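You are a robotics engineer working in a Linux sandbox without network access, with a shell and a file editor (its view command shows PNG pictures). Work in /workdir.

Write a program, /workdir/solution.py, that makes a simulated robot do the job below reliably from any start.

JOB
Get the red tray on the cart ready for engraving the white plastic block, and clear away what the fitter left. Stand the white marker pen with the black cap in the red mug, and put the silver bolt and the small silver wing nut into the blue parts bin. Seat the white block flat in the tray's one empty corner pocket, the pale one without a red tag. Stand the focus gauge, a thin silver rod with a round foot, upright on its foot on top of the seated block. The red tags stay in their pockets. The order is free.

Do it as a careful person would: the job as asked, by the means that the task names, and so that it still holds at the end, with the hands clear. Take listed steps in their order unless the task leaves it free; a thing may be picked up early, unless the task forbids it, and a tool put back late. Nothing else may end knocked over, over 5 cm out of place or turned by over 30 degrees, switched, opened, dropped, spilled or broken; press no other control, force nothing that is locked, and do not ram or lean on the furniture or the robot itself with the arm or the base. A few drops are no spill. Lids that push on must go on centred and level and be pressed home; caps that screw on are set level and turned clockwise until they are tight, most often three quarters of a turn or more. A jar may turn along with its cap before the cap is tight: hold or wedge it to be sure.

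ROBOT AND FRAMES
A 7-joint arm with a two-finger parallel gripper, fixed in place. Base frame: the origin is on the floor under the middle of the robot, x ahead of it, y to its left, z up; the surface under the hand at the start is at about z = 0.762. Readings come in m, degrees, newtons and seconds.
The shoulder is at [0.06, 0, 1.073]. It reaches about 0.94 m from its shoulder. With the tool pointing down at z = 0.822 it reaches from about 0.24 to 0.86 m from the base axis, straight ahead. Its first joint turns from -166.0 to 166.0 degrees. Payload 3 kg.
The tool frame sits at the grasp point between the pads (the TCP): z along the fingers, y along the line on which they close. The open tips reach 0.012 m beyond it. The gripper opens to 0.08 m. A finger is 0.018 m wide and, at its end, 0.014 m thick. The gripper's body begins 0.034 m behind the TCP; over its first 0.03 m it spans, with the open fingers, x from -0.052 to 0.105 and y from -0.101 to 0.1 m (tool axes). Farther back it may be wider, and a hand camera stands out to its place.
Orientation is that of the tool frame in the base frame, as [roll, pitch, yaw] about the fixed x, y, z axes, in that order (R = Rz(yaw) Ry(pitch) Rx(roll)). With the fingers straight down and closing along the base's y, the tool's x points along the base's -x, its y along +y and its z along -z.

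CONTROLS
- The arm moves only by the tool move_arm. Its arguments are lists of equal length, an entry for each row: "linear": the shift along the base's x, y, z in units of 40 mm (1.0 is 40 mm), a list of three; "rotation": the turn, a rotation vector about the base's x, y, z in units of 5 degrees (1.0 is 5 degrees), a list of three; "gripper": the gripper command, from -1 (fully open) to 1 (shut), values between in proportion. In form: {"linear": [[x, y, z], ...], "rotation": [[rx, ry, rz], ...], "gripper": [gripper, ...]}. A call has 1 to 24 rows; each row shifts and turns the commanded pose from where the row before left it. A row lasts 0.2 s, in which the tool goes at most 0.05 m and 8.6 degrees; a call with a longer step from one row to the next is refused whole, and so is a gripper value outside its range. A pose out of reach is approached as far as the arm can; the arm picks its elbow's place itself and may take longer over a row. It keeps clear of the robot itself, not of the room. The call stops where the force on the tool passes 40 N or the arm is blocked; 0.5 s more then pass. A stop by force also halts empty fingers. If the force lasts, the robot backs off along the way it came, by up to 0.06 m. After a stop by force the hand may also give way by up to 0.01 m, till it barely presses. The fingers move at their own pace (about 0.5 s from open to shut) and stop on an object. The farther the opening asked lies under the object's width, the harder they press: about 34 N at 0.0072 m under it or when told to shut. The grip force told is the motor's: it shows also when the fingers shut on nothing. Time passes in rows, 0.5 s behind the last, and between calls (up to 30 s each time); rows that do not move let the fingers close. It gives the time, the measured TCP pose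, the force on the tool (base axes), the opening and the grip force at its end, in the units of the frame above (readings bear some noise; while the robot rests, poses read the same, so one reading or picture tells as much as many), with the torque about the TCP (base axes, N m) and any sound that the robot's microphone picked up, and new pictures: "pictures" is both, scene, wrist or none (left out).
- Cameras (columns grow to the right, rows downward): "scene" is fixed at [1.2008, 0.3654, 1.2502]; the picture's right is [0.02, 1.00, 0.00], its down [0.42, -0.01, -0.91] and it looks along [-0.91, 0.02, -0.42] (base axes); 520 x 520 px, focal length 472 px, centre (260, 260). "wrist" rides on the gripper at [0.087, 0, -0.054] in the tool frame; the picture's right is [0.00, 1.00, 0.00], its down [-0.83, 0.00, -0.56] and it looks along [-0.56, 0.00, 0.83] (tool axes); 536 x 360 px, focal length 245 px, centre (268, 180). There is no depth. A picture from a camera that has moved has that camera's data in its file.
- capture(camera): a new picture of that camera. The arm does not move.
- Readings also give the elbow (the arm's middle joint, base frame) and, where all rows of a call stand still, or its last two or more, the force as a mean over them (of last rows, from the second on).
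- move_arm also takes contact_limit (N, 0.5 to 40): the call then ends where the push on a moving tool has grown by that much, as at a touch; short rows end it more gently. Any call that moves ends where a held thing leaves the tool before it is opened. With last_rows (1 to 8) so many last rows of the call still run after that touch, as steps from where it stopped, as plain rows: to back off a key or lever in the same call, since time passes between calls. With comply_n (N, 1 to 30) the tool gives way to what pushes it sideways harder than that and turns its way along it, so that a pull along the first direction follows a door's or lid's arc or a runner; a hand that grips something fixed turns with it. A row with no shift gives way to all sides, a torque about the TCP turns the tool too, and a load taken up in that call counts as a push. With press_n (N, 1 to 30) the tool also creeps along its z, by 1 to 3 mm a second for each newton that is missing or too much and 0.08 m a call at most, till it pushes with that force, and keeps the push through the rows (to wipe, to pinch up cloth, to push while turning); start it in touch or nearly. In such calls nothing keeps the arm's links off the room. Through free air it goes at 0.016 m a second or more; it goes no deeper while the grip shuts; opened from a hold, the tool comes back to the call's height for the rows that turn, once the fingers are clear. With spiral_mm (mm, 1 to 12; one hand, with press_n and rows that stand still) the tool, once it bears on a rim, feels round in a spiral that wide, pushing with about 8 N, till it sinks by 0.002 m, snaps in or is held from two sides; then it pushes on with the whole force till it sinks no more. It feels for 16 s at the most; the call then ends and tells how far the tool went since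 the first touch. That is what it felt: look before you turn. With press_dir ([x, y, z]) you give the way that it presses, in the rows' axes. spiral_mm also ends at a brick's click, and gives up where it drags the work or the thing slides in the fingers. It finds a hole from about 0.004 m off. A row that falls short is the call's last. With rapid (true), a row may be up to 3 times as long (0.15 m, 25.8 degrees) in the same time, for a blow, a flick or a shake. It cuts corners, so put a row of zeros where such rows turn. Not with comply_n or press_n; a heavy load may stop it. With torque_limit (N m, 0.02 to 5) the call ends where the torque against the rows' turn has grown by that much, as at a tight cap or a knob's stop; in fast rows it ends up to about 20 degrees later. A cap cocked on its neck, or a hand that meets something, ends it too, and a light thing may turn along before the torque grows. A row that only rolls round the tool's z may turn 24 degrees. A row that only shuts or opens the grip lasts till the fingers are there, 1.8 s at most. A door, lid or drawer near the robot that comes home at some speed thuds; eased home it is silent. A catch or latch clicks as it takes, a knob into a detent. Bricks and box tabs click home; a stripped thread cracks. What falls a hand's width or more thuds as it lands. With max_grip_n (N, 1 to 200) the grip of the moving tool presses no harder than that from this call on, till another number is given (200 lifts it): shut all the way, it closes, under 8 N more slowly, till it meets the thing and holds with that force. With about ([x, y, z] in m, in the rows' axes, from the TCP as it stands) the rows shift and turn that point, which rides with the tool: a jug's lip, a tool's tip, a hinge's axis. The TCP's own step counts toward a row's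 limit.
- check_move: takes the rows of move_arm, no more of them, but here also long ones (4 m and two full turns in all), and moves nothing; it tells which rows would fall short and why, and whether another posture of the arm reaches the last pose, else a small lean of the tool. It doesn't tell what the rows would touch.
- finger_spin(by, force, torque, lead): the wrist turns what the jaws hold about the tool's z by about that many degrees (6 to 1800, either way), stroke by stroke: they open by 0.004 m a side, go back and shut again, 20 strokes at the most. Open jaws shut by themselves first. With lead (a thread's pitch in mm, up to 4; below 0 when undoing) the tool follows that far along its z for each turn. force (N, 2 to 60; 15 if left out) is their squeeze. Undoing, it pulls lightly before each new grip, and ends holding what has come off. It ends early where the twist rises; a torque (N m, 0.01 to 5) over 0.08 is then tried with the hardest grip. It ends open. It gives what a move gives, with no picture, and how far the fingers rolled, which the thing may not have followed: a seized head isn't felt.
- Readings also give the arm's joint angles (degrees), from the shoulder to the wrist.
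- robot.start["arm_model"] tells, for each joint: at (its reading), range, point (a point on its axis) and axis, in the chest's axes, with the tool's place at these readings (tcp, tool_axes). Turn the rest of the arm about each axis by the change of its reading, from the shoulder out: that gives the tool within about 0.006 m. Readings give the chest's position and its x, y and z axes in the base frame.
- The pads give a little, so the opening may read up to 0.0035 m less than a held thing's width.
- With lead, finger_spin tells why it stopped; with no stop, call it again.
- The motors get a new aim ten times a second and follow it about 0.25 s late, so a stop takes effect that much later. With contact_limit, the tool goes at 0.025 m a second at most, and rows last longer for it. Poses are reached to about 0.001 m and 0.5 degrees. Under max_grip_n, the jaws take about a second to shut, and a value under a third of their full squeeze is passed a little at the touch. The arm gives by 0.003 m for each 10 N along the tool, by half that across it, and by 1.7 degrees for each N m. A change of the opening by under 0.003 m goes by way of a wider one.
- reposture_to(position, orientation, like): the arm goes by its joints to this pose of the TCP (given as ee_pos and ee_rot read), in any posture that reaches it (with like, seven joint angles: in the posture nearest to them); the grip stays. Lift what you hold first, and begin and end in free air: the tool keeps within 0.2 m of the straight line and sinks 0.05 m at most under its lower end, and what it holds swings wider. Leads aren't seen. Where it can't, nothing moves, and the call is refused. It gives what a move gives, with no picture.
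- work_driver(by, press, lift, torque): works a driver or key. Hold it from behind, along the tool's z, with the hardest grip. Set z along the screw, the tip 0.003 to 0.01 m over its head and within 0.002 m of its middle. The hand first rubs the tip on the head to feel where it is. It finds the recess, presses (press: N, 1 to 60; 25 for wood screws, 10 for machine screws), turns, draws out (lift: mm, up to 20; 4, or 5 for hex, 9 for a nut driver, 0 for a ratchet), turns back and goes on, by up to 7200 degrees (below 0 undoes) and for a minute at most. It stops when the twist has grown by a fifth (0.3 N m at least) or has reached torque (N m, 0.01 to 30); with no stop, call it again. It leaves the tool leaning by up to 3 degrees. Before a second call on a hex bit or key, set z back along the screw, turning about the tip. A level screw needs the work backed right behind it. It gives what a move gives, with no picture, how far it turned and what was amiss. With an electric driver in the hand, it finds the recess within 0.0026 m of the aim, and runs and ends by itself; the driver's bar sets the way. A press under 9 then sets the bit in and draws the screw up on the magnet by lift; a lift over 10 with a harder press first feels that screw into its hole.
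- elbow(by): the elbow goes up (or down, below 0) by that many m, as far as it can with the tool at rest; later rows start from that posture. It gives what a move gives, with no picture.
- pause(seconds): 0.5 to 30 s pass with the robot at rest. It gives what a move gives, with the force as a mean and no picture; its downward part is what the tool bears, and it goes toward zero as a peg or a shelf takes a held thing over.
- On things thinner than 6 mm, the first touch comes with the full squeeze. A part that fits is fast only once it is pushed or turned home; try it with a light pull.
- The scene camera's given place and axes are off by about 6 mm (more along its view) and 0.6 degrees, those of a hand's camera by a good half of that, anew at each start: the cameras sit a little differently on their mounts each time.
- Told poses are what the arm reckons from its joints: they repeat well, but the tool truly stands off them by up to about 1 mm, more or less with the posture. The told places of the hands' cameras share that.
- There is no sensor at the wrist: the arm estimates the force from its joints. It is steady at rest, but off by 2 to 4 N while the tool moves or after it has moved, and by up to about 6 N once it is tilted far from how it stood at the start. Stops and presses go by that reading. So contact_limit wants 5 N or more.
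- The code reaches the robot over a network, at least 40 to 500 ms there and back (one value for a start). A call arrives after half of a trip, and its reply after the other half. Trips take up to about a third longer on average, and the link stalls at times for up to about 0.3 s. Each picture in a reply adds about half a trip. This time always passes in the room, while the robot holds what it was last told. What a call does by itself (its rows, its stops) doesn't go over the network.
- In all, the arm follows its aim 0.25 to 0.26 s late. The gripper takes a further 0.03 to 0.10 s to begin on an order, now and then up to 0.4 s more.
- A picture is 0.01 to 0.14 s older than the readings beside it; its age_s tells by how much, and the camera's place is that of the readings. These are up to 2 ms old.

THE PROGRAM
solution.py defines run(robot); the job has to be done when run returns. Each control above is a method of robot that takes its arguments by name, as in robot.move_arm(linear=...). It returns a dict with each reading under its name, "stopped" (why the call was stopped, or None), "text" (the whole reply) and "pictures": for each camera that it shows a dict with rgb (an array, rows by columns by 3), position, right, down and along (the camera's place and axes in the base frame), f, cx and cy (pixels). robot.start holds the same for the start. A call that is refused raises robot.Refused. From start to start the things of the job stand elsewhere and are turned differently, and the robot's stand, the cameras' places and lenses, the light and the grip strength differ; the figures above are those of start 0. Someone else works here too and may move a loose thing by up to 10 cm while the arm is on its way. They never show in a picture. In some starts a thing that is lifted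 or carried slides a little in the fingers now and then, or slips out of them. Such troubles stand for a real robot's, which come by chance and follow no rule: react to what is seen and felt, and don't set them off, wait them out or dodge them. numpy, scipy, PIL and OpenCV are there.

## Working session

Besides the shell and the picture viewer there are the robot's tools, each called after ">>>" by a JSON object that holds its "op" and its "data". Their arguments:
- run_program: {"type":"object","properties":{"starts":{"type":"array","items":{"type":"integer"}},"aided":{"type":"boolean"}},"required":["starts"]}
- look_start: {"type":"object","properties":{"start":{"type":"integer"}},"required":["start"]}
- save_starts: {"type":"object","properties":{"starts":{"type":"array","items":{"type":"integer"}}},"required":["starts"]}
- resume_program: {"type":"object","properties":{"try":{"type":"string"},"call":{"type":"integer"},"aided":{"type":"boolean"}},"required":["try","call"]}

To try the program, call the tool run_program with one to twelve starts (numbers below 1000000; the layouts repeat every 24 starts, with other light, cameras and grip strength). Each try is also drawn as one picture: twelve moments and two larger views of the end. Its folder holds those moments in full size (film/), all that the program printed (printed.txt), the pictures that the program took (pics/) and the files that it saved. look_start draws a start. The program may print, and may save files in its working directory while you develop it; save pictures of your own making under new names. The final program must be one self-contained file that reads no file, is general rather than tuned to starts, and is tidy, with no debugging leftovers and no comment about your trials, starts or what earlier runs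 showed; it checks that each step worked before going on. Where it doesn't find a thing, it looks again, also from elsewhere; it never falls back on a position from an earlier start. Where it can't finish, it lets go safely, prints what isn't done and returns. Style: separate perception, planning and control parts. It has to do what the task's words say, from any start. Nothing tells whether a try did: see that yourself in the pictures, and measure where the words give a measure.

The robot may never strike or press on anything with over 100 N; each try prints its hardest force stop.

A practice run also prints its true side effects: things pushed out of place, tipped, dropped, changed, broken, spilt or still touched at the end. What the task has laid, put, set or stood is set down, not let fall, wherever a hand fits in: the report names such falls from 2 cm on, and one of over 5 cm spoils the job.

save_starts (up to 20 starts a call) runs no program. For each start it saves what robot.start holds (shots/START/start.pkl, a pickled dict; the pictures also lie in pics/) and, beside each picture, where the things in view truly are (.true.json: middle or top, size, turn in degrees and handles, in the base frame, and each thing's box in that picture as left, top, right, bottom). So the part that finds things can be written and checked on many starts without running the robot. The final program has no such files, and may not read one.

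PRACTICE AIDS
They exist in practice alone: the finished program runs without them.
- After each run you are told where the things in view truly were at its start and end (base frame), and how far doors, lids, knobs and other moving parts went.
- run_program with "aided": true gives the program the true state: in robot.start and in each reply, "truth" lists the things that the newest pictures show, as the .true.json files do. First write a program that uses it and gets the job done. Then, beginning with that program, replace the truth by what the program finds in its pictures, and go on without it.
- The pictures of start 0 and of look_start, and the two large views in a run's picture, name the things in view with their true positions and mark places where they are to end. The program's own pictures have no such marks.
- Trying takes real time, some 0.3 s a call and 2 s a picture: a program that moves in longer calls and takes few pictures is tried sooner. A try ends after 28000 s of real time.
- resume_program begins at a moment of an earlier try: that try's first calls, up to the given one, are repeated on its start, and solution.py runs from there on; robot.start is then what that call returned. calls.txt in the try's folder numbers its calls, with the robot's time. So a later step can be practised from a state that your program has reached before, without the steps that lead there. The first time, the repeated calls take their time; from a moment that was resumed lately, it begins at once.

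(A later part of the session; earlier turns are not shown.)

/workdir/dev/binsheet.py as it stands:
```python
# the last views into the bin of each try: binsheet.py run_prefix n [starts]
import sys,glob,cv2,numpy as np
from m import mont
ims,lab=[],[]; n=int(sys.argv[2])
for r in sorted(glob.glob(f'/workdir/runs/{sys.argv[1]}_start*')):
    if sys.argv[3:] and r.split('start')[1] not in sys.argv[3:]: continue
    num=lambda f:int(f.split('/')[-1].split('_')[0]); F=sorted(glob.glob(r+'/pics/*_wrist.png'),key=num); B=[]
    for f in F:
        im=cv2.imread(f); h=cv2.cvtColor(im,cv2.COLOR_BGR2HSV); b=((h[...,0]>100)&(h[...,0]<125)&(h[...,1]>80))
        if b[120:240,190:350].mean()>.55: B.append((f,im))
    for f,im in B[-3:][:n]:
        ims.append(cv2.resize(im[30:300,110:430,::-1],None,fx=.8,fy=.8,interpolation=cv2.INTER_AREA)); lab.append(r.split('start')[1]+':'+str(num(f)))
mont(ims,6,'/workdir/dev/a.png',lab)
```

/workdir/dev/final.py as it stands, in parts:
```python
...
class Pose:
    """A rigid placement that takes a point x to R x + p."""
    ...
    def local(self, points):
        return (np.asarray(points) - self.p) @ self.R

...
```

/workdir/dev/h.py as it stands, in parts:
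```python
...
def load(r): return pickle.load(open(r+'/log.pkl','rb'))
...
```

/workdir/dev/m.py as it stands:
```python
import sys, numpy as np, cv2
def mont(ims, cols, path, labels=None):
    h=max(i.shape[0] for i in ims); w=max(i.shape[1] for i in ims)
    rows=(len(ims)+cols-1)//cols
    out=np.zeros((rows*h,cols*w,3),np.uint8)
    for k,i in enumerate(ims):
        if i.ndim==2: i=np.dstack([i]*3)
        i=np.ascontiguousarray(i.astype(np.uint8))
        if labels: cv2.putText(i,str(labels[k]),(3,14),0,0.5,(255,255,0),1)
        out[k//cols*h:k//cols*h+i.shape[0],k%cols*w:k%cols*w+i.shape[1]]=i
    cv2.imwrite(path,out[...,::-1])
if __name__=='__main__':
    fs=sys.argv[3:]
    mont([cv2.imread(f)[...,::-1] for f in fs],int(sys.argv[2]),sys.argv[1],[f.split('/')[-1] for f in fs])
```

>>> {"op": "run_program", "data": {"starts": [204,205,206,207,208,209,210,211,212,213,214,215]}}

```text
start 204: the program ran to its end; ended at 471 s after 402 calls; force stops 0; side effects: none; picture: runs/041_start204/film.png
truly, at the start (base frame, m): marker pen middle [0.607, 0.088, 0.778], turned -90.0 degrees; red mug middle [0.312, 0.313, 0.811], turned 95.0 degrees; bolt middle [0.789, -0.089, 0.778], turned -90.0 degrees; parts bin middle [0.405, -0.325, 0.824], turned 16.0 degrees; wing nut middle [0.792, 0.105, 0.779], turned -90.0 degrees; white plastic block middle [0.623, -0.26, 0.769], turned 128.0 degrees; red tray corner pocket top [0.646, -0.117, 0.766], turned -87.0 degrees; focus gauge middle [0.41, 0.049, 0.798], turned -58.0 degrees; nut middle [0.396, -0.237, 0.77], turned 120.0 degrees; nut middle [0.365, -0.246, 0.77], turned 110.0 degrees; nut middle [0.406, -0.269, 0.77], turned 115.0 degrees; nut middle [0.376, -0.279, 0.77],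 turned 126.0 degrees; nut middle [0.34, -0.258, 0.77], turned 140.0 degrees; nut middle [0.426, -0.228, 0.77], turned 108.0 degrees; nut middle [0.434, -0.26, 0.77], turned 154.0 degrees; nut middle [0.349, -0.288, 0.77], turned 137.0 degrees
truly, at the end (base frame, m): marker pen middle [0.316, 0.281, 0.833], turned -75.0 degrees; red mug middle [0.312, 0.313, 0.811], turned 95.0 degrees; parts bin middle [0.405, -0.325, 0.824], turned 16.0 degrees; wing nut middle [0.473, -0.345, 0.771], turned -74.0 degrees; white plastic block middle [0.646, -0.117, 0.773], turned 94.0 degrees; red tray corner pocket top [0.646, -0.117, 0.766], turned -86.0 degrees; focus gauge middle [0.646, -0.117, 0.817], turned -60.0 degrees; red tag blank middle [0.701, -0.114, 0.768], turned -86.0 degrees; red tag blank middle [0.641, -0.035, 0.768], turned -86.0 degrees; red tag blank middle [0.696, -0.032, 0.768], turned -86.0 degrees; red tag blank middle [0.778, -0.109, 0.768], turned -87.0 degrees; red tag blank middle [0.773, -0.027, 0.768], turned -86.0 degrees; red tray middle [0.732, 0.012, 0.765], turned -86.0 degrees; red tag blank middle [0.833, -0.106, 0.768], turned -86.0 degrees; red tag blank middle [0.636, 0.047, 0.768], turned -87.0 degrees; red tag blank middle [0.691, 0.051, 0.768], turned -86.0 degrees
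All done.

start 205: the program ran to its end; ended at 615 s after 400 calls; force stops 0; side effects: none; picture: runs/041_start205/film.png
truly, at the start (base frame, m): marker pen middle [0.562, -0.297, 0.778], turned -135.0 degrees; red mug middle [0.544, -0.032, 0.811], turned 113.0 degrees; bolt middle [0.566, -0.55, 0.778], turned -135.0 degrees; parts bin middle [0.04, -0.458, 0.824], turned 40.0 degrees; wing nut middle [0.705, -0.415, 0.779], turned -135.0 degrees; white plastic block middle [0.265, -0.422, 0.769], turned -160.0 degrees; red tray corner pocket top [0.445, -0.469, 0.766], turned -131.0 degrees; focus gauge middle [0.329, -0.371, 0.798], turned 8.0 degrees
truly, at the end (base frame, m): parts bin middle [0.04, -0.458, 0.824], turned 40.0 degrees; wing nut middle [0.11, -0.449, 0.771], turned -50.0 degrees; white plastic block middle [0.445, -0.47, 0.773], turned -131.0 degrees; red tray corner pocket top [0.445, -0.469, 0.766], turned -131.0 degrees; focus gauge middle [0.443, -0.47, 0.817], turned 0.0 degrees; red tag blank middle [0.486, -0.505, 0.768], turned -131.0 degrees; red tag blank middle [0.5, -0.407, 0.768], turned -131.0 degrees; red tag blank middle [0.541, -0.444, 0.768], turned -131.0 degrees; red tag blank middle [0.544, -0.556, 0.768], turned -131.0 degrees; red tray middle [0.597, -0.438, 0.765], turned -131.0 degrees; red tag blank middle [0.598, -0.495, 0.768], turned -131.0 degrees; red tag blank middle [0.554, -0.345, 0.768], turned -131.0 degrees; red tag blank middle [0.595, -0.382, 0.768], turned -131.0 degrees; red tag blank middle [0.585, -0.593, 0.768], turned -131.0 degrees; red tag blank middle [0.653, -0.433, 0.768], turned -131.0 degrees; red tag blank middle [0.64, -0.531, 0.768], turned -131.0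 degrees
All done.

start 206: the program ran to its end; ended at 486 s after 407 calls; force stops 0; side effects: none; picture: runs/041_start206/film.png
truly, at the start (base frame, m): marker pen middle [0.607, 0.188, 0.778], turned -90.0 degrees; red mug middle [0.397, 0.324, 0.811], turned 93.0 degrees; bolt middle [0.789, 0.011, 0.778], turned -90.0 degrees; parts bin middle [0.378, -0.365, 0.824], turned 40.0 degrees; wing nut middle [0.792, 0.205, 0.779], turned -90.0 degrees; white plastic block middle [0.373, -0.007, 0.769], turned 6.0 degrees; red tray corner pocket top [0.646, -0.017, 0.766], turned -87.0 degrees; focus gauge middle [0.494, 0.024, 0.798], turned -46.0 degrees; nut middle [0.379, -0.294, 0.77], turned 178.0 degrees; nut middle [0.359, -0.268, 0.77], turned 131.0 degrees; nut middle [0.357, -0.314, 0.77], turned 139.0 degrees; nut middle [0.335, -0.288, 0.77], turned 143.0 degrees; nut middle [0.333, -0.335, 0.77], turned 149.0 degrees; nut middle [0.31, -0.308, 0.77], turned 134.0 degrees; nut middle [0.352, -0.357, 0.77], turned 144.0 degrees; nut middle [0.312, -0.354, 0.77], turned 160.0 degrees
truly, at the end (base frame, m): marker pen middle [0.387, 0.297, 0.833], turned -139.0 degrees; red mug middle [0.397, 0.324, 0.811], turned 93.0 degrees; parts bin middle [0.378, -0.365, 0.824], turned 40.0 degrees; white plastic block middle [0.645, -0.018, 0.773], turned 94.0 degrees; red tray corner pocket top [0.646, -0.017, 0.766], turned -86.0 degrees; focus gauge middle [0.644, -0.018, 0.817], turned -45.0 degrees; red tag blank middle [0.701, -0.014, 0.768], turned -86.0 degrees; red tag blank middle [0.641, 0.065, 0.768], turned -86.0 degrees; red tag blank middle [0.696, 0.068, 0.768], turned -86.0 degrees; red tag blank middle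 [0.778, -0.009, 0.768], turned -86.0 degrees; red tag blank middle [0.773, 0.073, 0.768], turned -86.0 degrees; red tray middle [0.732, 0.112, 0.765], turned -86.0 degrees; red tag blank middle [0.833, -0.006, 0.768], turned -86.0 degrees; red tag blank middle [0.636, 0.147, 0.768], turned -86.0 degrees; red tag blank middle [0.691, 0.151, 0.768], turned -86.0 degrees; red tag blank middle [0.828, 0.077, 0.768], turned -86.0 degrees
All done.

start 207: the program ran to its end; ended at 723 s after 442 calls; force stops 0; side effects: none; picture: runs/041_start207/film.png
truly, at the start (base frame, m): marker pen middle [0.367, 0.562, 0.778], turned -45.0 degrees; red mug middle [0.071, 0.666, 0.811], turned -125.0 degrees; bolt middle [0.621, 0.566, 0.778], turned -45.0 degrees; parts bin middle [0.679, -0.006, 0.824], turned -32.0 degrees; wing nut middle [0.486, 0.705, 0.779], turned -45.0 degrees; white plastic block middle [0.523, 0.291, 0.769], turned -14.0 degrees; red tray corner pocket top [0.54, 0.445, 0.766], turned -42.0 degrees; focus gauge middle [0.423, 0.158, 0.798], turned -170.0 degrees; red tag blank middle [0.416, 0.554, 0.768], turned -42.0 degrees; red tag blank middle [0.478, 0.499, 0.768], turned -42.0 degrees
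truly, at the end (base frame, m): red mug middle [0.071, 0.666, 0.811], turned -125.0 degrees; parts bin middle [0.679, -0.006, 0.824], turned -32.0 degrees; white plastic block middle [0.539, 0.444, 0.773], turned -42.0 degrees; red tray corner pocket top [0.54, 0.445, 0.766], turned -41.0 degrees; focus gauge middle [0.533, 0.443, 0.817], turned 180.0 degrees; red tag blank middle [0.576, 0.486, 0.768], turned -41.0 degrees; red tag blank middle [0.478, 0.499, 0.768], turned -41.0 degrees; red tag blank middle [0.515, 0.541, 0.768], turned -41.0 degrees; red tag blank middle [0.627, 0.543, 0.768], turned -42.0 degrees; red tag blank middle [0.566, 0.598, 0.768], turned -41.0 degrees; red tray middle [0.509, 0.597, 0.765], turned -41.0 degrees; red tag blank middle [0.664, 0.585, 0.768], turned -41.0 degrees; red tag blank middle [0.416, 0.554, 0.768], turned -41.0 degrees; red tag blank middle [0.453, 0.595, 0.768], turned -41.0 degrees; red tag blank middle [0.602, 0.639, 0.768], turned -41.0 degrees; red tag blank middle [0.504, 0.653, 0.768], turned -41.0 degrees
the gauge slipped out of the fingers
All done.

start 208: the program ran to its end; ended at 547 s after 408 calls; force stops 0; side effects: none; picture: runs/041_start208/film.png
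truly, at the start (base frame, m): marker pen middle [0.657, 0.187, 0.778], turned -90.0 degrees; red mug middle [0.339, 0.263, 0.811], turned -117.0 degrees; bolt middle [0.839, 0.011, 0.778], turned -90.0 degrees; parts bin middle [0.531, -0.303, 0.824], turned -21.0 degrees; wing nut middle [0.842, 0.205, 0.779], turned -90.0 degrees; white plastic block middle [0.56, -0.125, 0.769], turned 4.0 degrees; red tray corner pocket top [0.696, -0.017, 0.766], turned -87.0 degrees; focus gauge middle [0.548, 0.096, 0.798], turned 167.0 degrees
truly, at the end (base frame, m): marker pen middle [0.347, 0.292, 0.832], turned -90.0 degrees; red mug middle [0.339, 0.263, 0.811], turned -117.0 degrees; parts bin middle [0.531, -0.303, 0.824], turned -21.0 degrees; white plastic block middle [0.696, -0.018, 0.773], turned 93.0 degrees; red tray corner pocket top [0.696, -0.017, 0.766], turned -87.0 degrees; focus gauge middle [0.697, -0.019, 0.817], turned 164.0 degrees; red tag blank middle [0.691, 0.065, 0.768], turned -87.0 degrees; red tag blank middle [0.751, -0.014, 0.768], turned -87.0 degrees; red tag blank middle [0.746, 0.068, 0.768], turned -87.0 degrees; red tag blank middle [0.686, 0.147, 0.768], turned -87.0 degrees; red tag blank middle [0.828, -0.009, 0.768], turned -87.0 degrees; red tray middle [0.782, 0.112, 0.765], turned -87.0 degrees; red tag blank middle [0.823, 0.073, 0.768], turned -87.0 degrees; red tag blank middle [0.741, 0.151, 0.768], turned -87.0 degrees; red tag blank middle [0.883, -0.006, 0.768], turned -87.0 degrees; red tag blank middle [0.818, 0.155, 0.768], turned -87.0 degrees
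All done.

start 209: the program ran to its end; ended at 471 s after 400 calls; force stops 0; side effects: none; picture: runs/041_start209/film.png
truly, at the start (base frame, m): marker pen middle [0.332, 0.597, 0.778], turned -45.0 degrees; red mug middle [0.353, 0.442, 0.811], turned 95.0 degrees; bolt middle [0.586, 0.601, 0.778], turned -45.0 degrees; parts bin middle [0.617, 0.141, 0.824], turned 110.0 degrees; wing nut middle [0.451, 0.74, 0.779], turned -45.0 degrees; white plastic block middle [0.478, 0.339, 0.769], turned 73.0 degrees; red tray corner pocket top [0.504, 0.48, 0.766], turned -42.0 degrees; focus gauge middle [0.304, 0.255, 0.798], turned 7.0 degrees; nut middle [0.6, 0.119, 0.77], turned -146.0 degrees; nut middle [0.612, 0.09, 0.77], turned -112.0 degrees
truly, at the end (base frame, m): marker pen middle [0.346, 0.435, 0.833], turned -60.0 degrees; red mug middle [0.353, 0.442, 0.811], turned 95.0 degrees; parts bin middle [0.617, 0.141, 0.824], turned 110.0 degrees; white plastic block middle [0.504, 0.481, 0.773], turned 139.0 degrees; red tray corner pocket top [0.504, 0.48, 0.766], turned -41.0 degrees; focus gauge middle [0.503, 0.48, 0.817], turned 0.0 degrees; red tag blank middle [0.541, 0.521, 0.768], turned -41.0 degrees; red tag blank middle [0.443, 0.535, 0.768], turned -41.0 degrees; red tag blank middle [0.479, 0.576, 0.768], turned -41.0 degrees; red tag blank middle [0.592, 0.579, 0.768], turned -42.0 degrees; red tag blank middle [0.53, 0.634, 0.768], turned -41.0 degrees; red tray middle [0.474, 0.632, 0.765], turned -41.0 degrees; red tag blank middle [0.628, 0.62, 0.768], turned -41.0 degrees; red tag blank middle [0.381, 0.589, 0.768], turned -41.0 degrees; red tag blank middle [0.417, 0.631, 0.768], turned -41.0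 degrees; red tag blank middle [0.567, 0.675, 0.768], turned -41.0 degrees
All done.

start 210: the program ran to its end; ended at 549 s after 405 calls; force stops 0; side effects: none; picture: runs/041_start210/film.png
truly, at the start (base frame, m): marker pen middle [0.403, 0.527, 0.778], turned -45.0 degrees; red mug middle [0.249, 0.408, 0.811], turned -10.0 degrees; bolt middle [0.656, 0.531, 0.778], turned -45.0 degrees; parts bin middle [0.694, -0.068, 0.824], turned 36.0 degrees; wing nut middle [0.521, 0.67, 0.779], turned -45.0 degrees; white plastic block middle [0.303, 0.239, 0.769], turned 25.0 degrees; red tray corner pocket top [0.575, 0.41, 0.766], turned -41.0 degrees; focus gauge middle [0.445, 0.202, 0.798], turned 63.0 degrees; red tag blank middle [0.451, 0.519, 0.768], turned -41.0 degrees; red tag blank middle [0.513, 0.464, 0.768], turned -41.0 degrees; red tag blank middle [0.39, 0.574, 0.768], turned -41.0 degrees; red tag blank middle [0.488, 0.56, 0.768], turned -41.0 degrees; red tag blank middle [0.55, 0.505, 0.768], turned -41.0 degrees; red tag blank middle [0.426, 0.615, 0.768], turned -41.0 degrees
truly, at the end (base frame, m): marker pen middle [0.228, 0.397, 0.834], turned -105.0 degrees; red mug middle [0.249, 0.408, 0.811], turned -10.0 degrees; parts bin middle [0.694, -0.068, 0.824], turned 36.0 degrees; wing nut middle [0.683, -0.123, 0.776], turned -88.0 degrees; white plastic block middle [0.575, 0.41, 0.773], turned -42.0 degrees; red tray corner pocket top [0.575, 0.41, 0.766], turned -41.0 degrees; focus gauge middle [0.574, 0.408, 0.817], turned 60.0 degrees; red tag blank middle [0.611, 0.451, 0.768], turned -41.0 degrees; red tag blank middle [0.513, 0.464, 0.768], turned -41.0 degrees; red tag blank middle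 [0.55, 0.505, 0.768], turned -41.0 degrees; red tag blank middle [0.663, 0.509, 0.768], turned -42.0 degrees; red tray middle [0.544, 0.562, 0.765], turned -41.0 degrees; red tag blank middle [0.601, 0.563, 0.768], turned -41.0 degrees; red tag blank middle [0.451, 0.519, 0.768], turned -41.0 degrees; red tag blank middle [0.488, 0.56, 0.768], turned -41.0 degrees; red tag blank middle [0.698, 0.55, 0.768], turned -41.0 degrees
All done.

start 211: the program ran to its end; ended at 775 s after 655 calls; force stops 0; side effects: none; picture: runs/041_start211/film.png
truly, at the start (base frame, m): marker pen middle [0.607, 0.137, 0.778], turned -90.0 degrees; red mug middle [0.36, 0.184, 0.811], turned -126.0 degrees; bolt middle [0.789, -0.039, 0.778], turned -90.0 degrees; parts bin middle [0.486, -0.285, 0.824], turned 77.0 degrees; wing nut middle [0.792, 0.155, 0.779], turned -90.0 degrees; white plastic block middle [0.377, -0.016, 0.769], turned 167.0 degrees; red tray corner pocket top [0.646, -0.067, 0.766], turned -87.0 degrees; focus gauge middle [0.446, -0.113, 0.798], turned 100.0 degrees; nut middle [0.405, -0.249, 0.77], turned -180.0 degrees; nut middle [0.397, -0.281, 0.77], turned 171.0 degrees; nut middle [0.438, -0.257, 0.77], turned 176.0 degrees; nut middle [0.412, -0.219, 0.77], turned 168.0 degrees; nut middle [0.432, -0.288, 0.77], turned -174.0 degrees; nut middle [0.444, -0.228, 0.77], turned -145.0 degrees; nut middle [0.396, -0.309, 0.77], turned -160.0 degrees; nut middle [0.426, -0.316, 0.77], turned -163.0 degrees
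truly, at the end (base frame, m): marker pen middle [0.373, 0.186, 0.833], turned -75.0 degrees; red mug middle [0.36, 0.184, 0.811], turned -126.0 degrees; parts bin middle [0.486, -0.285, 0.824], turned 77.0 degrees; white plastic block middle [0.644, -0.069, 0.773], turned 93.0 degrees; red tray corner pocket top [0.646, -0.067, 0.766], turned -87.0 degrees; focus gauge middle [0.643, -0.07, 0.817], turned 105.0 degrees; red tag blank middle [0.701, -0.064, 0.768], turned -87.0 degrees; red tag blank middle [0.641, 0.015, 0.768], turned -87.0 degrees; red tag blank middle [0.696, 0.018, 0.768], turned -87.0 degrees; red tag blank middle [0.778, -0.061, 0.768], turned -87.0 degrees; red tag blank middle [0.773, 0.023, 0.768], turned -87.0 degrees; red tray middle [0.732, 0.062, 0.765], turned -87.0 degrees; red tag blank middle [0.834, -0.056, 0.768], turned -86.0 degrees; red tag blank middle [0.636, 0.097, 0.768], turned -87.0 degrees; red tag blank middle [0.691, 0.101, 0.768], turned -87.0 degrees; red tag blank middle [0.828, 0.026, 0.768], turned -87.0 degrees
the bolt slipped out of the fingers
the bolt slipped out of the fingers
the bolt slipped out of the fingers
the block may have been moved
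the block slipped out of the fingers
Not done: setting down the bolt, which fell into its place

start 212: the program ran to its end; ended at 812 s after 610 calls; force stops 0; side effects: none; picture: runs/041_start212/film.png
truly, at the start (base frame, m): marker pen middle [0.607, 0.138, 0.778], turned -90.0 degrees; red mug middle [0.506, 0.329, 0.811], turned -108.0 degrees; bolt middle [0.789, -0.039, 0.778], turned -90.0 degrees; parts bin middle [0.423, -0.34, 0.824], turned 130.0 degrees; wing nut middle [0.792, 0.155, 0.779], turned -90.0 degrees; white plastic block middle [0.488, 0.023, 0.769], turned -60.0 degrees; red tray corner pocket top [0.646, -0.067, 0.766], turned -87.0 degrees; focus gauge middle [0.382, -0.122, 0.798], turned 155.0 degrees; nut middle [0.415, -0.366, 0.77], turned -126.0 degrees; nut middle [0.393, -0.385, 0.77], turned -121.0 degrees; nut middle [0.346, -0.383, 0.77], turned -127.0 degrees; nut middle [0.436, -0.39, 0.77], turned -92.0 degrees; nut middle [0.412, -0.406, 0.77], turned -110.0 degrees; nut middle [0.366, -0.408, 0.77], turned -137.0 degrees; nut middle [0.388, -0.426, 0.77], turned -107.0 degrees
truly, at the end (base frame, m): marker pen middle [0.5, 0.343, 0.833], turned -151.0 degrees; red mug middle [0.506, 0.329, 0.811], turned -108.0 degrees; parts bin middle [0.447, -0.371, 0.824], turned 129.0 degrees; white plastic block middle [0.646, -0.068, 0.773], turned -86.0 degrees; red tray corner pocket top [0.646, -0.067, 0.766], turned -86.0 degrees; focus gauge middle [0.653, -0.069, 0.817], turned -45.0 degrees; red tag blank middle [0.641, 0.015, 0.768], turned -86.0 degrees; red tag blank middle [0.701, -0.064, 0.768], turned -86.0 degrees; red tag blank middle [0.696, 0.018, 0.768], turned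 -86.0 degrees; red tag blank middle [0.778, -0.059, 0.768], turned -87.0 degrees; red tray middle [0.732, 0.062, 0.765], turned -86.0 degrees; red tag blank middle [0.636, 0.097, 0.768], turned -86.0 degrees; red tag blank middle [0.773, 0.023, 0.768], turned -86.0 degrees; red tag blank middle [0.691, 0.101, 0.768], turned -86.0 degrees; red tag blank middle [0.833, -0.056, 0.768], turned -86.0 degrees; red tag blank middle [0.768, 0.106, 0.768], turned -86.0 degrees
the gauge slipped out of the fingers
the gauge slipped out of the fingers
the gauge slipped out of the fingers
All done.

start 213: the program ran to its end; ended at 566 s after 444 calls; force stops 0; side effects: none; picture: runs/041_start213/film.png
truly, at the start (base frame, m): marker pen middle [0.607, 0.187, 0.778], turned -90.0 degrees; red mug middle [0.367, 0.337, 0.811], turned -90.0 degrees; bolt middle [0.789, 0.011, 0.778], turned -90.0 degrees; parts bin middle [0.367, -0.214, 0.824], turned 112.0 degrees; wing nut middle [0.792, 0.205, 0.779], turned -90.0 degrees; white plastic block middle [0.438, 0.012, 0.769], turned -170.0 degrees; red tray corner pocket top [0.646, -0.017, 0.766], turned -87.0 degrees; focus gauge middle [0.446, 0.146, 0.798], turned 110.0 degrees
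truly, at the end (base frame, m): marker pen middle [0.37, 0.369, 0.833], turned -106.0 degrees; red mug middle [0.367, 0.337, 0.811], turned -90.0 degrees; parts bin middle [0.367, -0.214, 0.824], turned 112.0 degrees; white plastic block middle [0.646, -0.018, 0.773], turned -86.0 degrees; red tray corner pocket top [0.646, -0.017, 0.766], turned -87.0 degrees; focus gauge middle [0.646, -0.019, 0.817], turned 120.0 degrees; red tag blank middle [0.641, 0.065, 0.768], turned -87.0 degrees; red tag blank middle [0.701, -0.014, 0.768], turned -87.0 degrees; red tag blank middle [0.696, 0.068, 0.768], turned -87.0 degrees; red tag blank middle [0.636, 0.147, 0.768], turned -87.0 degrees; red tag blank middle [0.778, -0.009, 0.768], turned -86.0 degrees; red tray middle [0.732, 0.112, 0.765], turned -87.0 degrees; red tag blank middle [0.773, 0.073, 0.768], turned -87.0 degrees; red tag blank middle [0.691, 0.151, 0.768], turned -87.0 degrees; red tag blank middle [0.833, -0.006, 0.768], turned -87.0 degrees; red tag blank middle [0.768, 0.155, 0.768], turned -87.0 degrees
the mug may have been moved
All done.

start 214: the program ran to its end; ended at 736 s after 512 calls; force stops 0; side effects: none; picture: runs/041_start214/film.png
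truly, at the start (base frame, m): marker pen middle [0.657, 0.087, 0.778], turned -90.0 degrees; red mug middle [0.419, 0.365, 0.811], turned 92.0 degrees; bolt middle [0.839, -0.089, 0.778], turned -90.0 degrees; parts bin middle [0.488, -0.441, 0.824], turned -148.0 degrees; wing nut middle [0.842, 0.105, 0.779], turned -90.0 degrees; white plastic block middle [0.425, -0.063, 0.769], turned 155.0 degrees; red tray corner pocket top [0.696, -0.117, 0.766], turned -87.0 degrees; focus gauge middle [0.584, 0.006, 0.798], turned 112.0 degrees
truly, at the end (base frame, m): marker pen middle [0.422, 0.359, 0.832], turned -103.0 degrees; red mug middle [0.419, 0.365, 0.811], turned 92.0 degrees; parts bin middle [0.488, -0.441, 0.824], turned -148.0 degrees; white plastic block middle [0.696, -0.118, 0.773], turned 94.0 degrees; red tray corner pocket top [0.696, -0.117, 0.766], turned -87.0 degrees; focus gauge middle [0.696, -0.118, 0.817], turned 105.0 degrees; red tag blank middle [0.751, -0.114, 0.768], turned -87.0 degrees; red tag blank middle [0.691, -0.035, 0.768], turned -87.0 degrees; red tag blank middle [0.746, -0.032, 0.768], turned -87.0 degrees; red tag blank middle [0.828, -0.109, 0.768], turned -87.0 degrees; red tag blank middle [0.823, -0.027, 0.768], turned -87.0 degrees; red tray middle [0.782, 0.012, 0.765], turned -87.0 degrees; red tag blank middle [0.686, 0.047, 0.768], turned -87.0 degrees; red tag blank middle [0.883, -0.106, 0.768], turned -87.0 degrees; red tag blank middle [0.741, 0.051, 0.768], turned -87.0 degrees; red tag blank middle [0.878, -0.024, 0.768], turned -87.0 degrees
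the pen slipped out of the fingers
the pen slipped out of the fingers
All done.

start 215: the program ran to its end; ended at 527 s after 405 calls; force stops 0; side effects: none; picture: runs/041_start215/film.png
truly, at the start (base frame, m): marker pen middle [0.707, 0.188, 0.778], turned -90.0 degrees; red mug middle [0.453, 0.471, 0.811], turned -55.0 degrees; bolt middle [0.889, 0.011, 0.778], turned -90.0 degrees; parts bin middle [0.531, -0.344, 0.824], turned -40.0 degrees; wing nut middle [0.892, 0.205, 0.779], turned -90.0 degrees; white plastic block middle [0.454, 0.035, 0.769], turned -111.0 degrees; red tray corner pocket top [0.746, -0.017, 0.766], turned -87.0 degrees; focus gauge middle [0.522, -0.121, 0.798], turned 133.0 degrees; nut middle [0.509, -0.297, 0.77], turned 98.0 degrees; nut middle [0.53, -0.277, 0.77], turned 80.0 degrees; nut middle [0.55, -0.253, 0.77], turned 83.0 degrees; nut middle [0.534, -0.317, 0.77], turned 64.0 degrees; nut middle [0.553, -0.294, 0.77], turned 69.0 degrees; nut middle [0.575, -0.267, 0.77], turned 54.0 degrees; nut middle [0.578, -0.314, 0.77], turned 59.0 degrees; nut middle [0.599, -0.288, 0.77], turned 64.0 degrees
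truly, at the end (base frame, m): marker pen middle [0.428, 0.482, 0.833], turned -150.0 degrees; red mug middle [0.453, 0.471, 0.811], turned -55.0 degrees; bolt middle [0.538, -0.401, 0.775], turned -132.0 degrees; parts bin middle [0.531, -0.344, 0.824], turned -40.0 degrees; wing nut middle [0.498, -0.363, 0.772], turned -118.0 degrees; white plastic block middle [0.747, -0.017, 0.773], turned -86.0 degrees; red tray corner pocket top [0.746, -0.017, 0.766], turned -86.0 degrees; focus gauge middle [0.745, -0.015, 0.817], turned 135.0 degrees; red tag blank middle [0.801, -0.014, 0.768], turned -86.0 degrees; red tag blank middle [0.741, 0.065, 0.768], turned -86.0 degrees; red tag blank middle [0.796, 0.068, 0.768], turned -86.0 degrees; red tag blank middle [0.878, -0.009, 0.768], turned -86.0 degrees; red tag blank middle [0.873, 0.073, 0.768], turned -86.0 degrees; red tray middle [0.832, 0.112, 0.765], turned -86.0 degrees; red tag blank middle [0.933, -0.006, 0.768], turned -86.0 degrees; red tag blank middle [0.736, 0.147, 0.768], turned -86.0 degrees
All done.
```

```bash
cd /workdir/dev; export OMP_NUM_THREADS=1 OPENBLAS_NUM_THREADS=1; python binsheet.py 041 3; cp a.png b.png; cat sheet.py; cat > t.py <<'E'
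from h import *
import json
ims,lab=[],[]
num=lambda f:int(f.split('/')[-1].split('_')[0])
for s,mug in ((205,(.544,-.032)),(207,(.071,.666))):
    r=f'/workdir/runs/041_start{s}'; c=[]
    for f in sorted(glob.glob(r+'/pics/*_wrist.png'),key=num):
        p=json.load(open(f[:-3]+'json')); cam=Pose(p['position'],np.column_stack([p['right'],p['down'],p['along']]))
        l=cam.local((*mug,.83))
        if l[2]>0 and abs(l[0]/l[2])<.6 and abs(l[1]/l[2])<.5 and l[2]<.35: c.append(f)
    for f in c[-3:]: ims.append(cv2.imread(f)[...,::-1].copy()); lab.append(f'{s}:{num(f)}')
mont(ims,3,'a.png',lab)
E
python t.py; ls ../runs/041_start212/pics/*wrist.png | xargs -n1 basename | sort -n | tail -45 | tr '\n' ' '
```

```text
# contact sheet of a run's wrist pictures: sheet.py run from to step [cols]
import sys,glob,cv2,numpy as np
from m import mont
r='/workdir/runs/'+sys.argv[1]; F=[f for f in sorted(glob.glob(r+'/pics/*_wrist.png'),key=lambda f:int(f.split('/')[-1].split('_')[0]))]
num=lambda f:int(f.split('/')[-1].split('_')[0])
a,b,s=map(int,sys.argv[2:5]); F=[f for f in F if a<=num(f)<=b][::s]
k=float(sys.argv[6]) if len(sys.argv)>6 else .6
mont([cv2.resize(cv2.imread(f)[...,::-1],None,fx=k,fy=k,interpolation=cv2.INTER_AREA) for f in F],int(sys.argv[5]) if len(sys.argv)>5 else 5,'/workdir/dev/a.png',[str(num(f)) for f in F])
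print(len(F))
351_wrist.png 357_wrist.png 364_wrist.png 371_wrist.png 374_wrist.png 383_wrist.png 396_wrist.png 401_wrist.png 406_wrist.png 414_wrist.png 417_wrist.png 428_wrist.png 436_wrist.png 442_wrist.png 447_wrist.png 453_wrist.png 459_wrist.png 474_wrist.png 479_wrist.png 485_wrist.png 491_wrist.png 497_wrist.png 503_wrist.png 511_wrist.png 514_wrist.png 527_wrist.png 533_wrist.png 539_wrist.png 545_wrist.png 551_wrist.png 558_wrist.png 566_wrist.png 569_wrist.png 581_wrist.png 587_wrist.png 595_wrist.png 602_wrist.png 608_wrist.png 613_wrist.png 622_wrist.png 625_wrist.png 635_wrist.png 647_wrist.png 652_wrist.png 660_wrist.png 
```

View /workdir/dev/b.png

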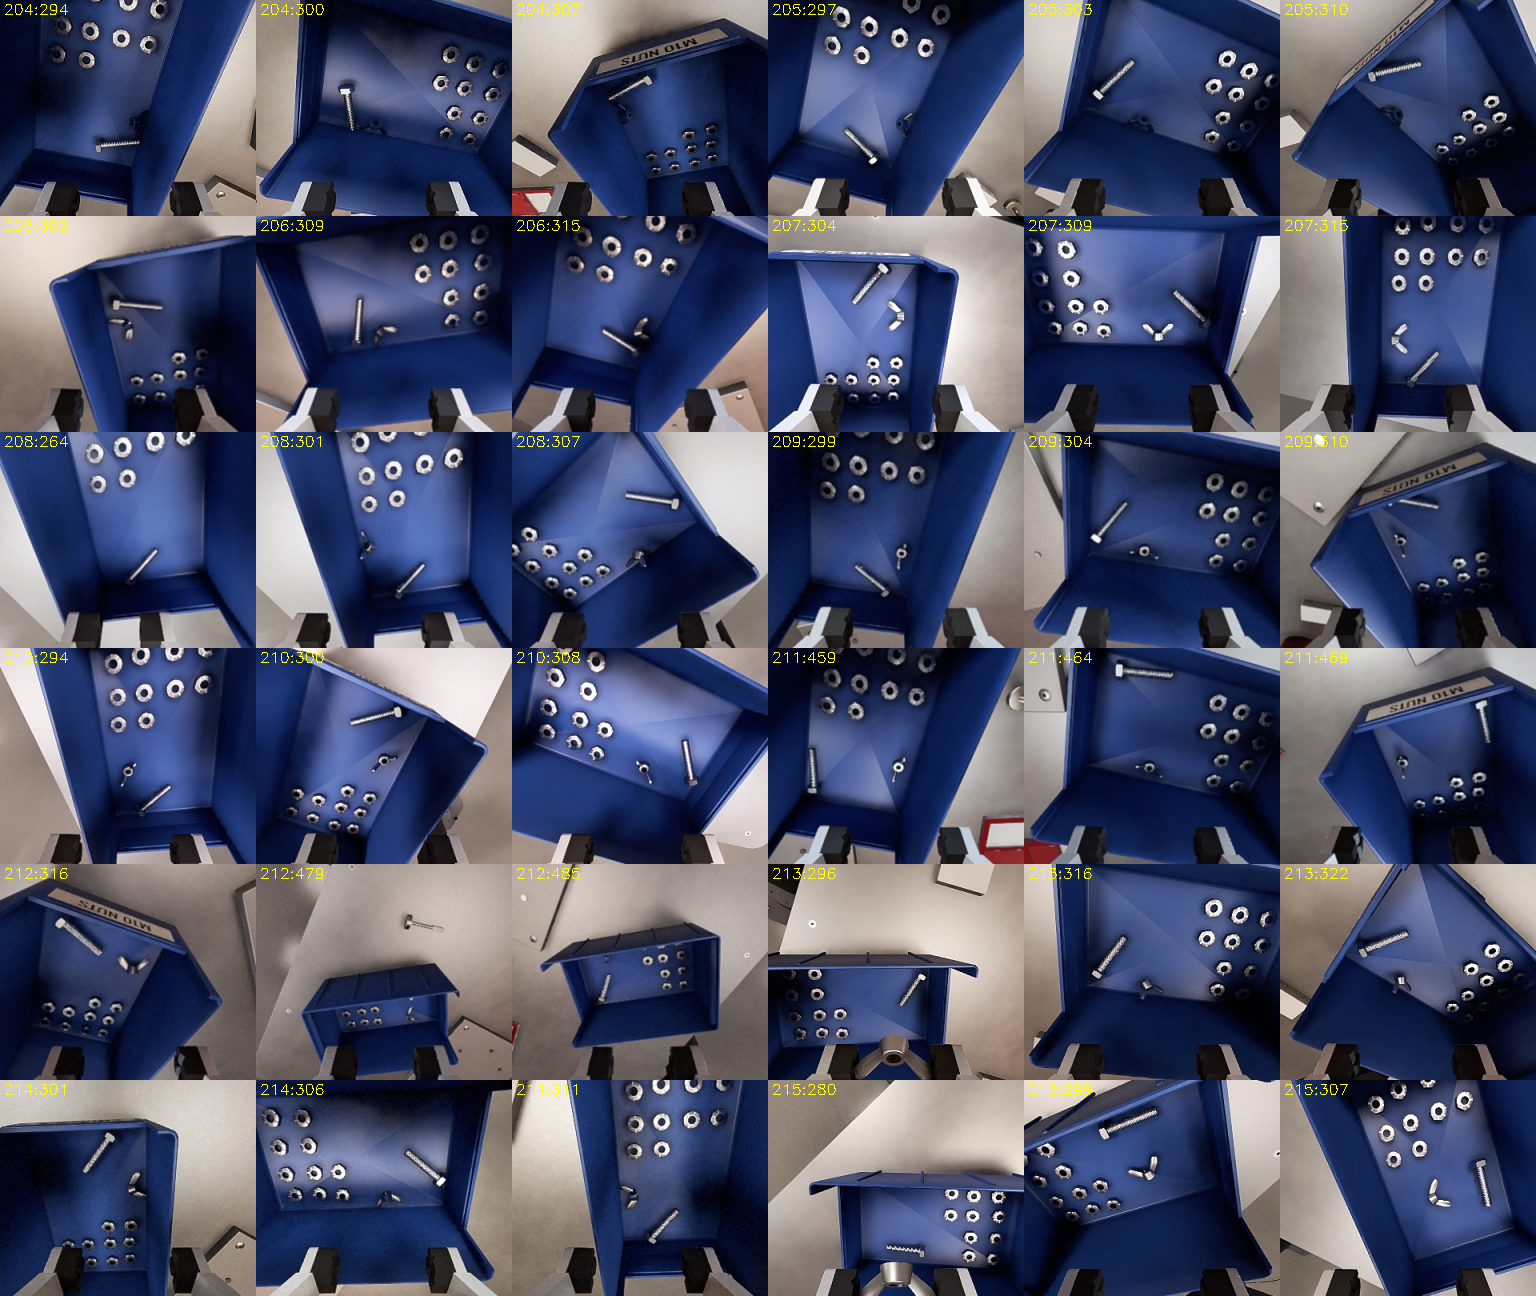

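View /workdir/dev/a.png

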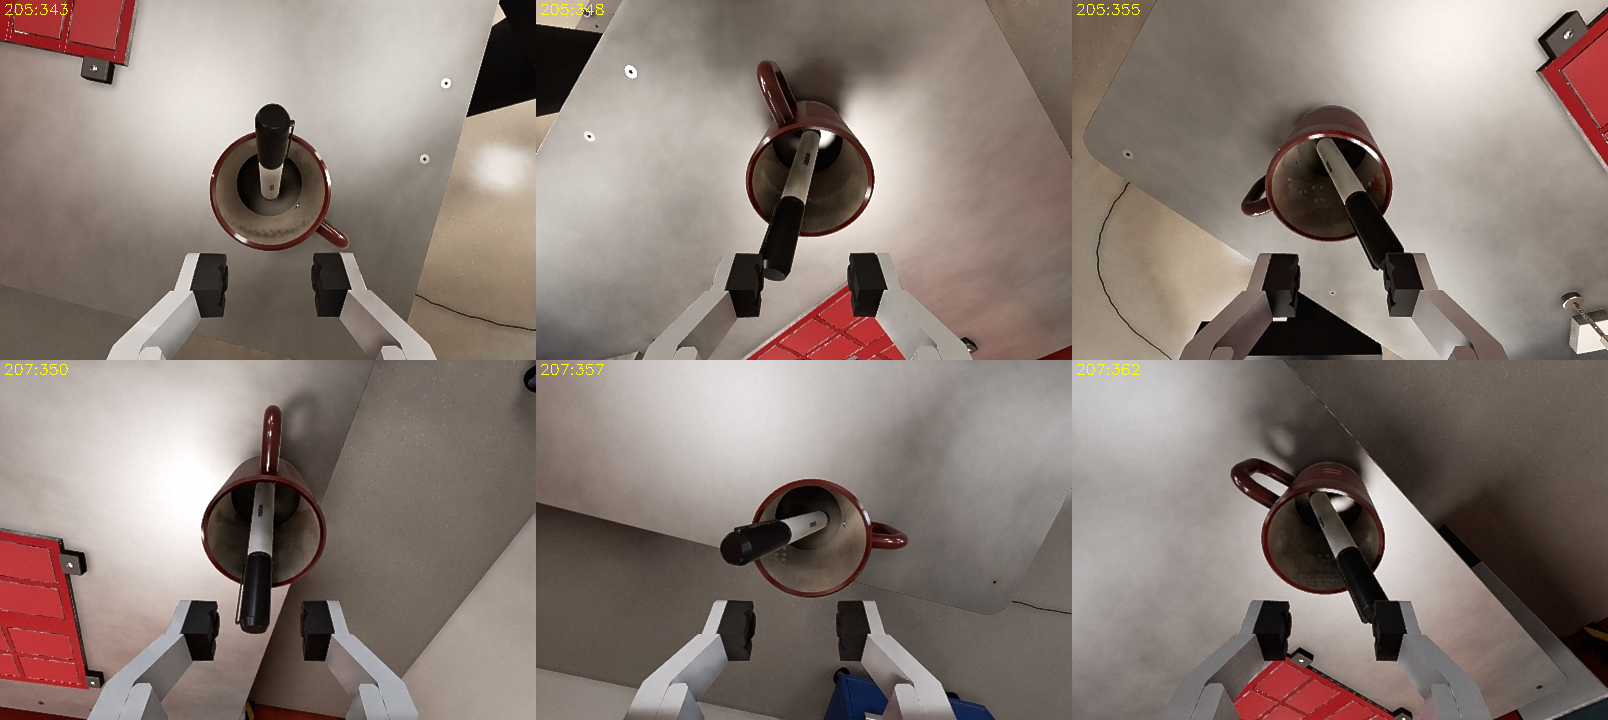

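```bash
cd /workdir/dev; export OMP_NUM_THREADS=1 OPENBLAS_NUM_THREADS=1; python sheet.py 041_start212 428 530 1 5 .55; sed -n 410,445p ../runs/041_start212/calls.txt | tr '\n' ';'; md5sum ../solution.py ../runs/041_start215/solution.py ../runs/040_start192/solution.py; grep -nE "open\(|pickle|import |truth|start[0-9]|TODO|debug" ../solution.py; awk 'length>120' ../solution.py | wc -l; python -m pyflakes ../solution.py
```

```text
15
410 544.9 s capture;411 545.3 s check_move;412 545.5 s check_move;413 551.0 s move_arm;414 552.1 s move_arm;415 553.3 s pause;416 553.5 s capture;417 583.8 s check_move;418 584.9 s move_arm;419 585.1 s check_move;420 586.6 s move_arm;421 589.4 s move_arm;422 590.5 s move_arm;423 592.7 s move_arm;424 593.8 s move_arm;425 595.3 s move_arm;426 595.5 s check_move;427 595.8 s check_move;428 597.6 s move_arm;429 598.8 s pause;430 599.0 s capture;431 599.4 s check_move;432 599.6 s check_move;433 603.1 s move_arm;434 604.3 s pause;435 604.5 s capture;436 604.9 s check_move;437 605.1 s check_move;438 610.6 s move_arm;439 611.7 s move_arm;440 612.9 s pause;441 613.1 s capture;442 614.1 s check_move;443 614.3 s check_move;444 616.6 s move_arm;445 617.8 s pause;ff9c04f998df5cd4d55d185fb57178b3  ../solution.py
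ff9c04f998df5cd4d55d185fb57178b3  ../runs/041_start215/solution.py
ff9c04f998df5cd4d55d185fb57178b3  ../runs/040_start192/solution.py
6:from contextlib import contextmanager
7:from copy import copy
8:from dataclasses import dataclass, field, replace
9:from functools import cache
10:from itertools import chain, count, cycle, islice, product
12:import cv2
13:import numpy as np
14:from scipy.ndimage import map_coordinates
15:from scipy.spatial.transform import Rotation
0
python3.13: No module named pyflakes
```

View /workdir/dev/a.png

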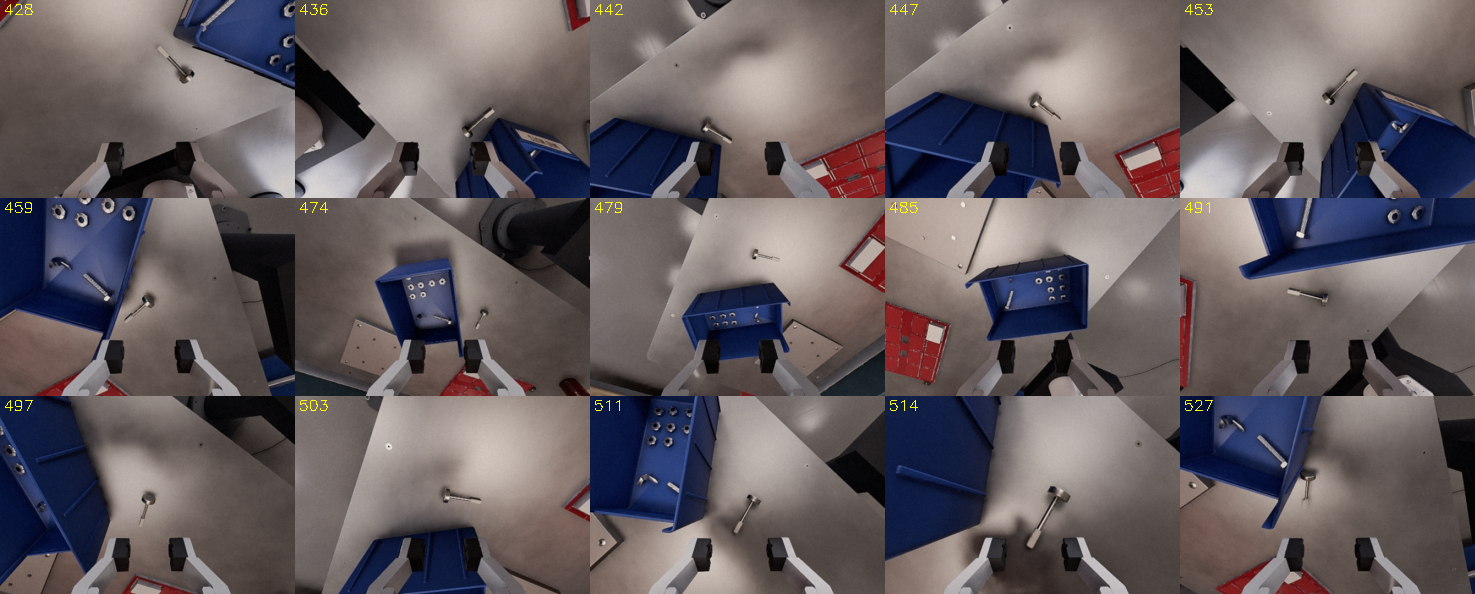

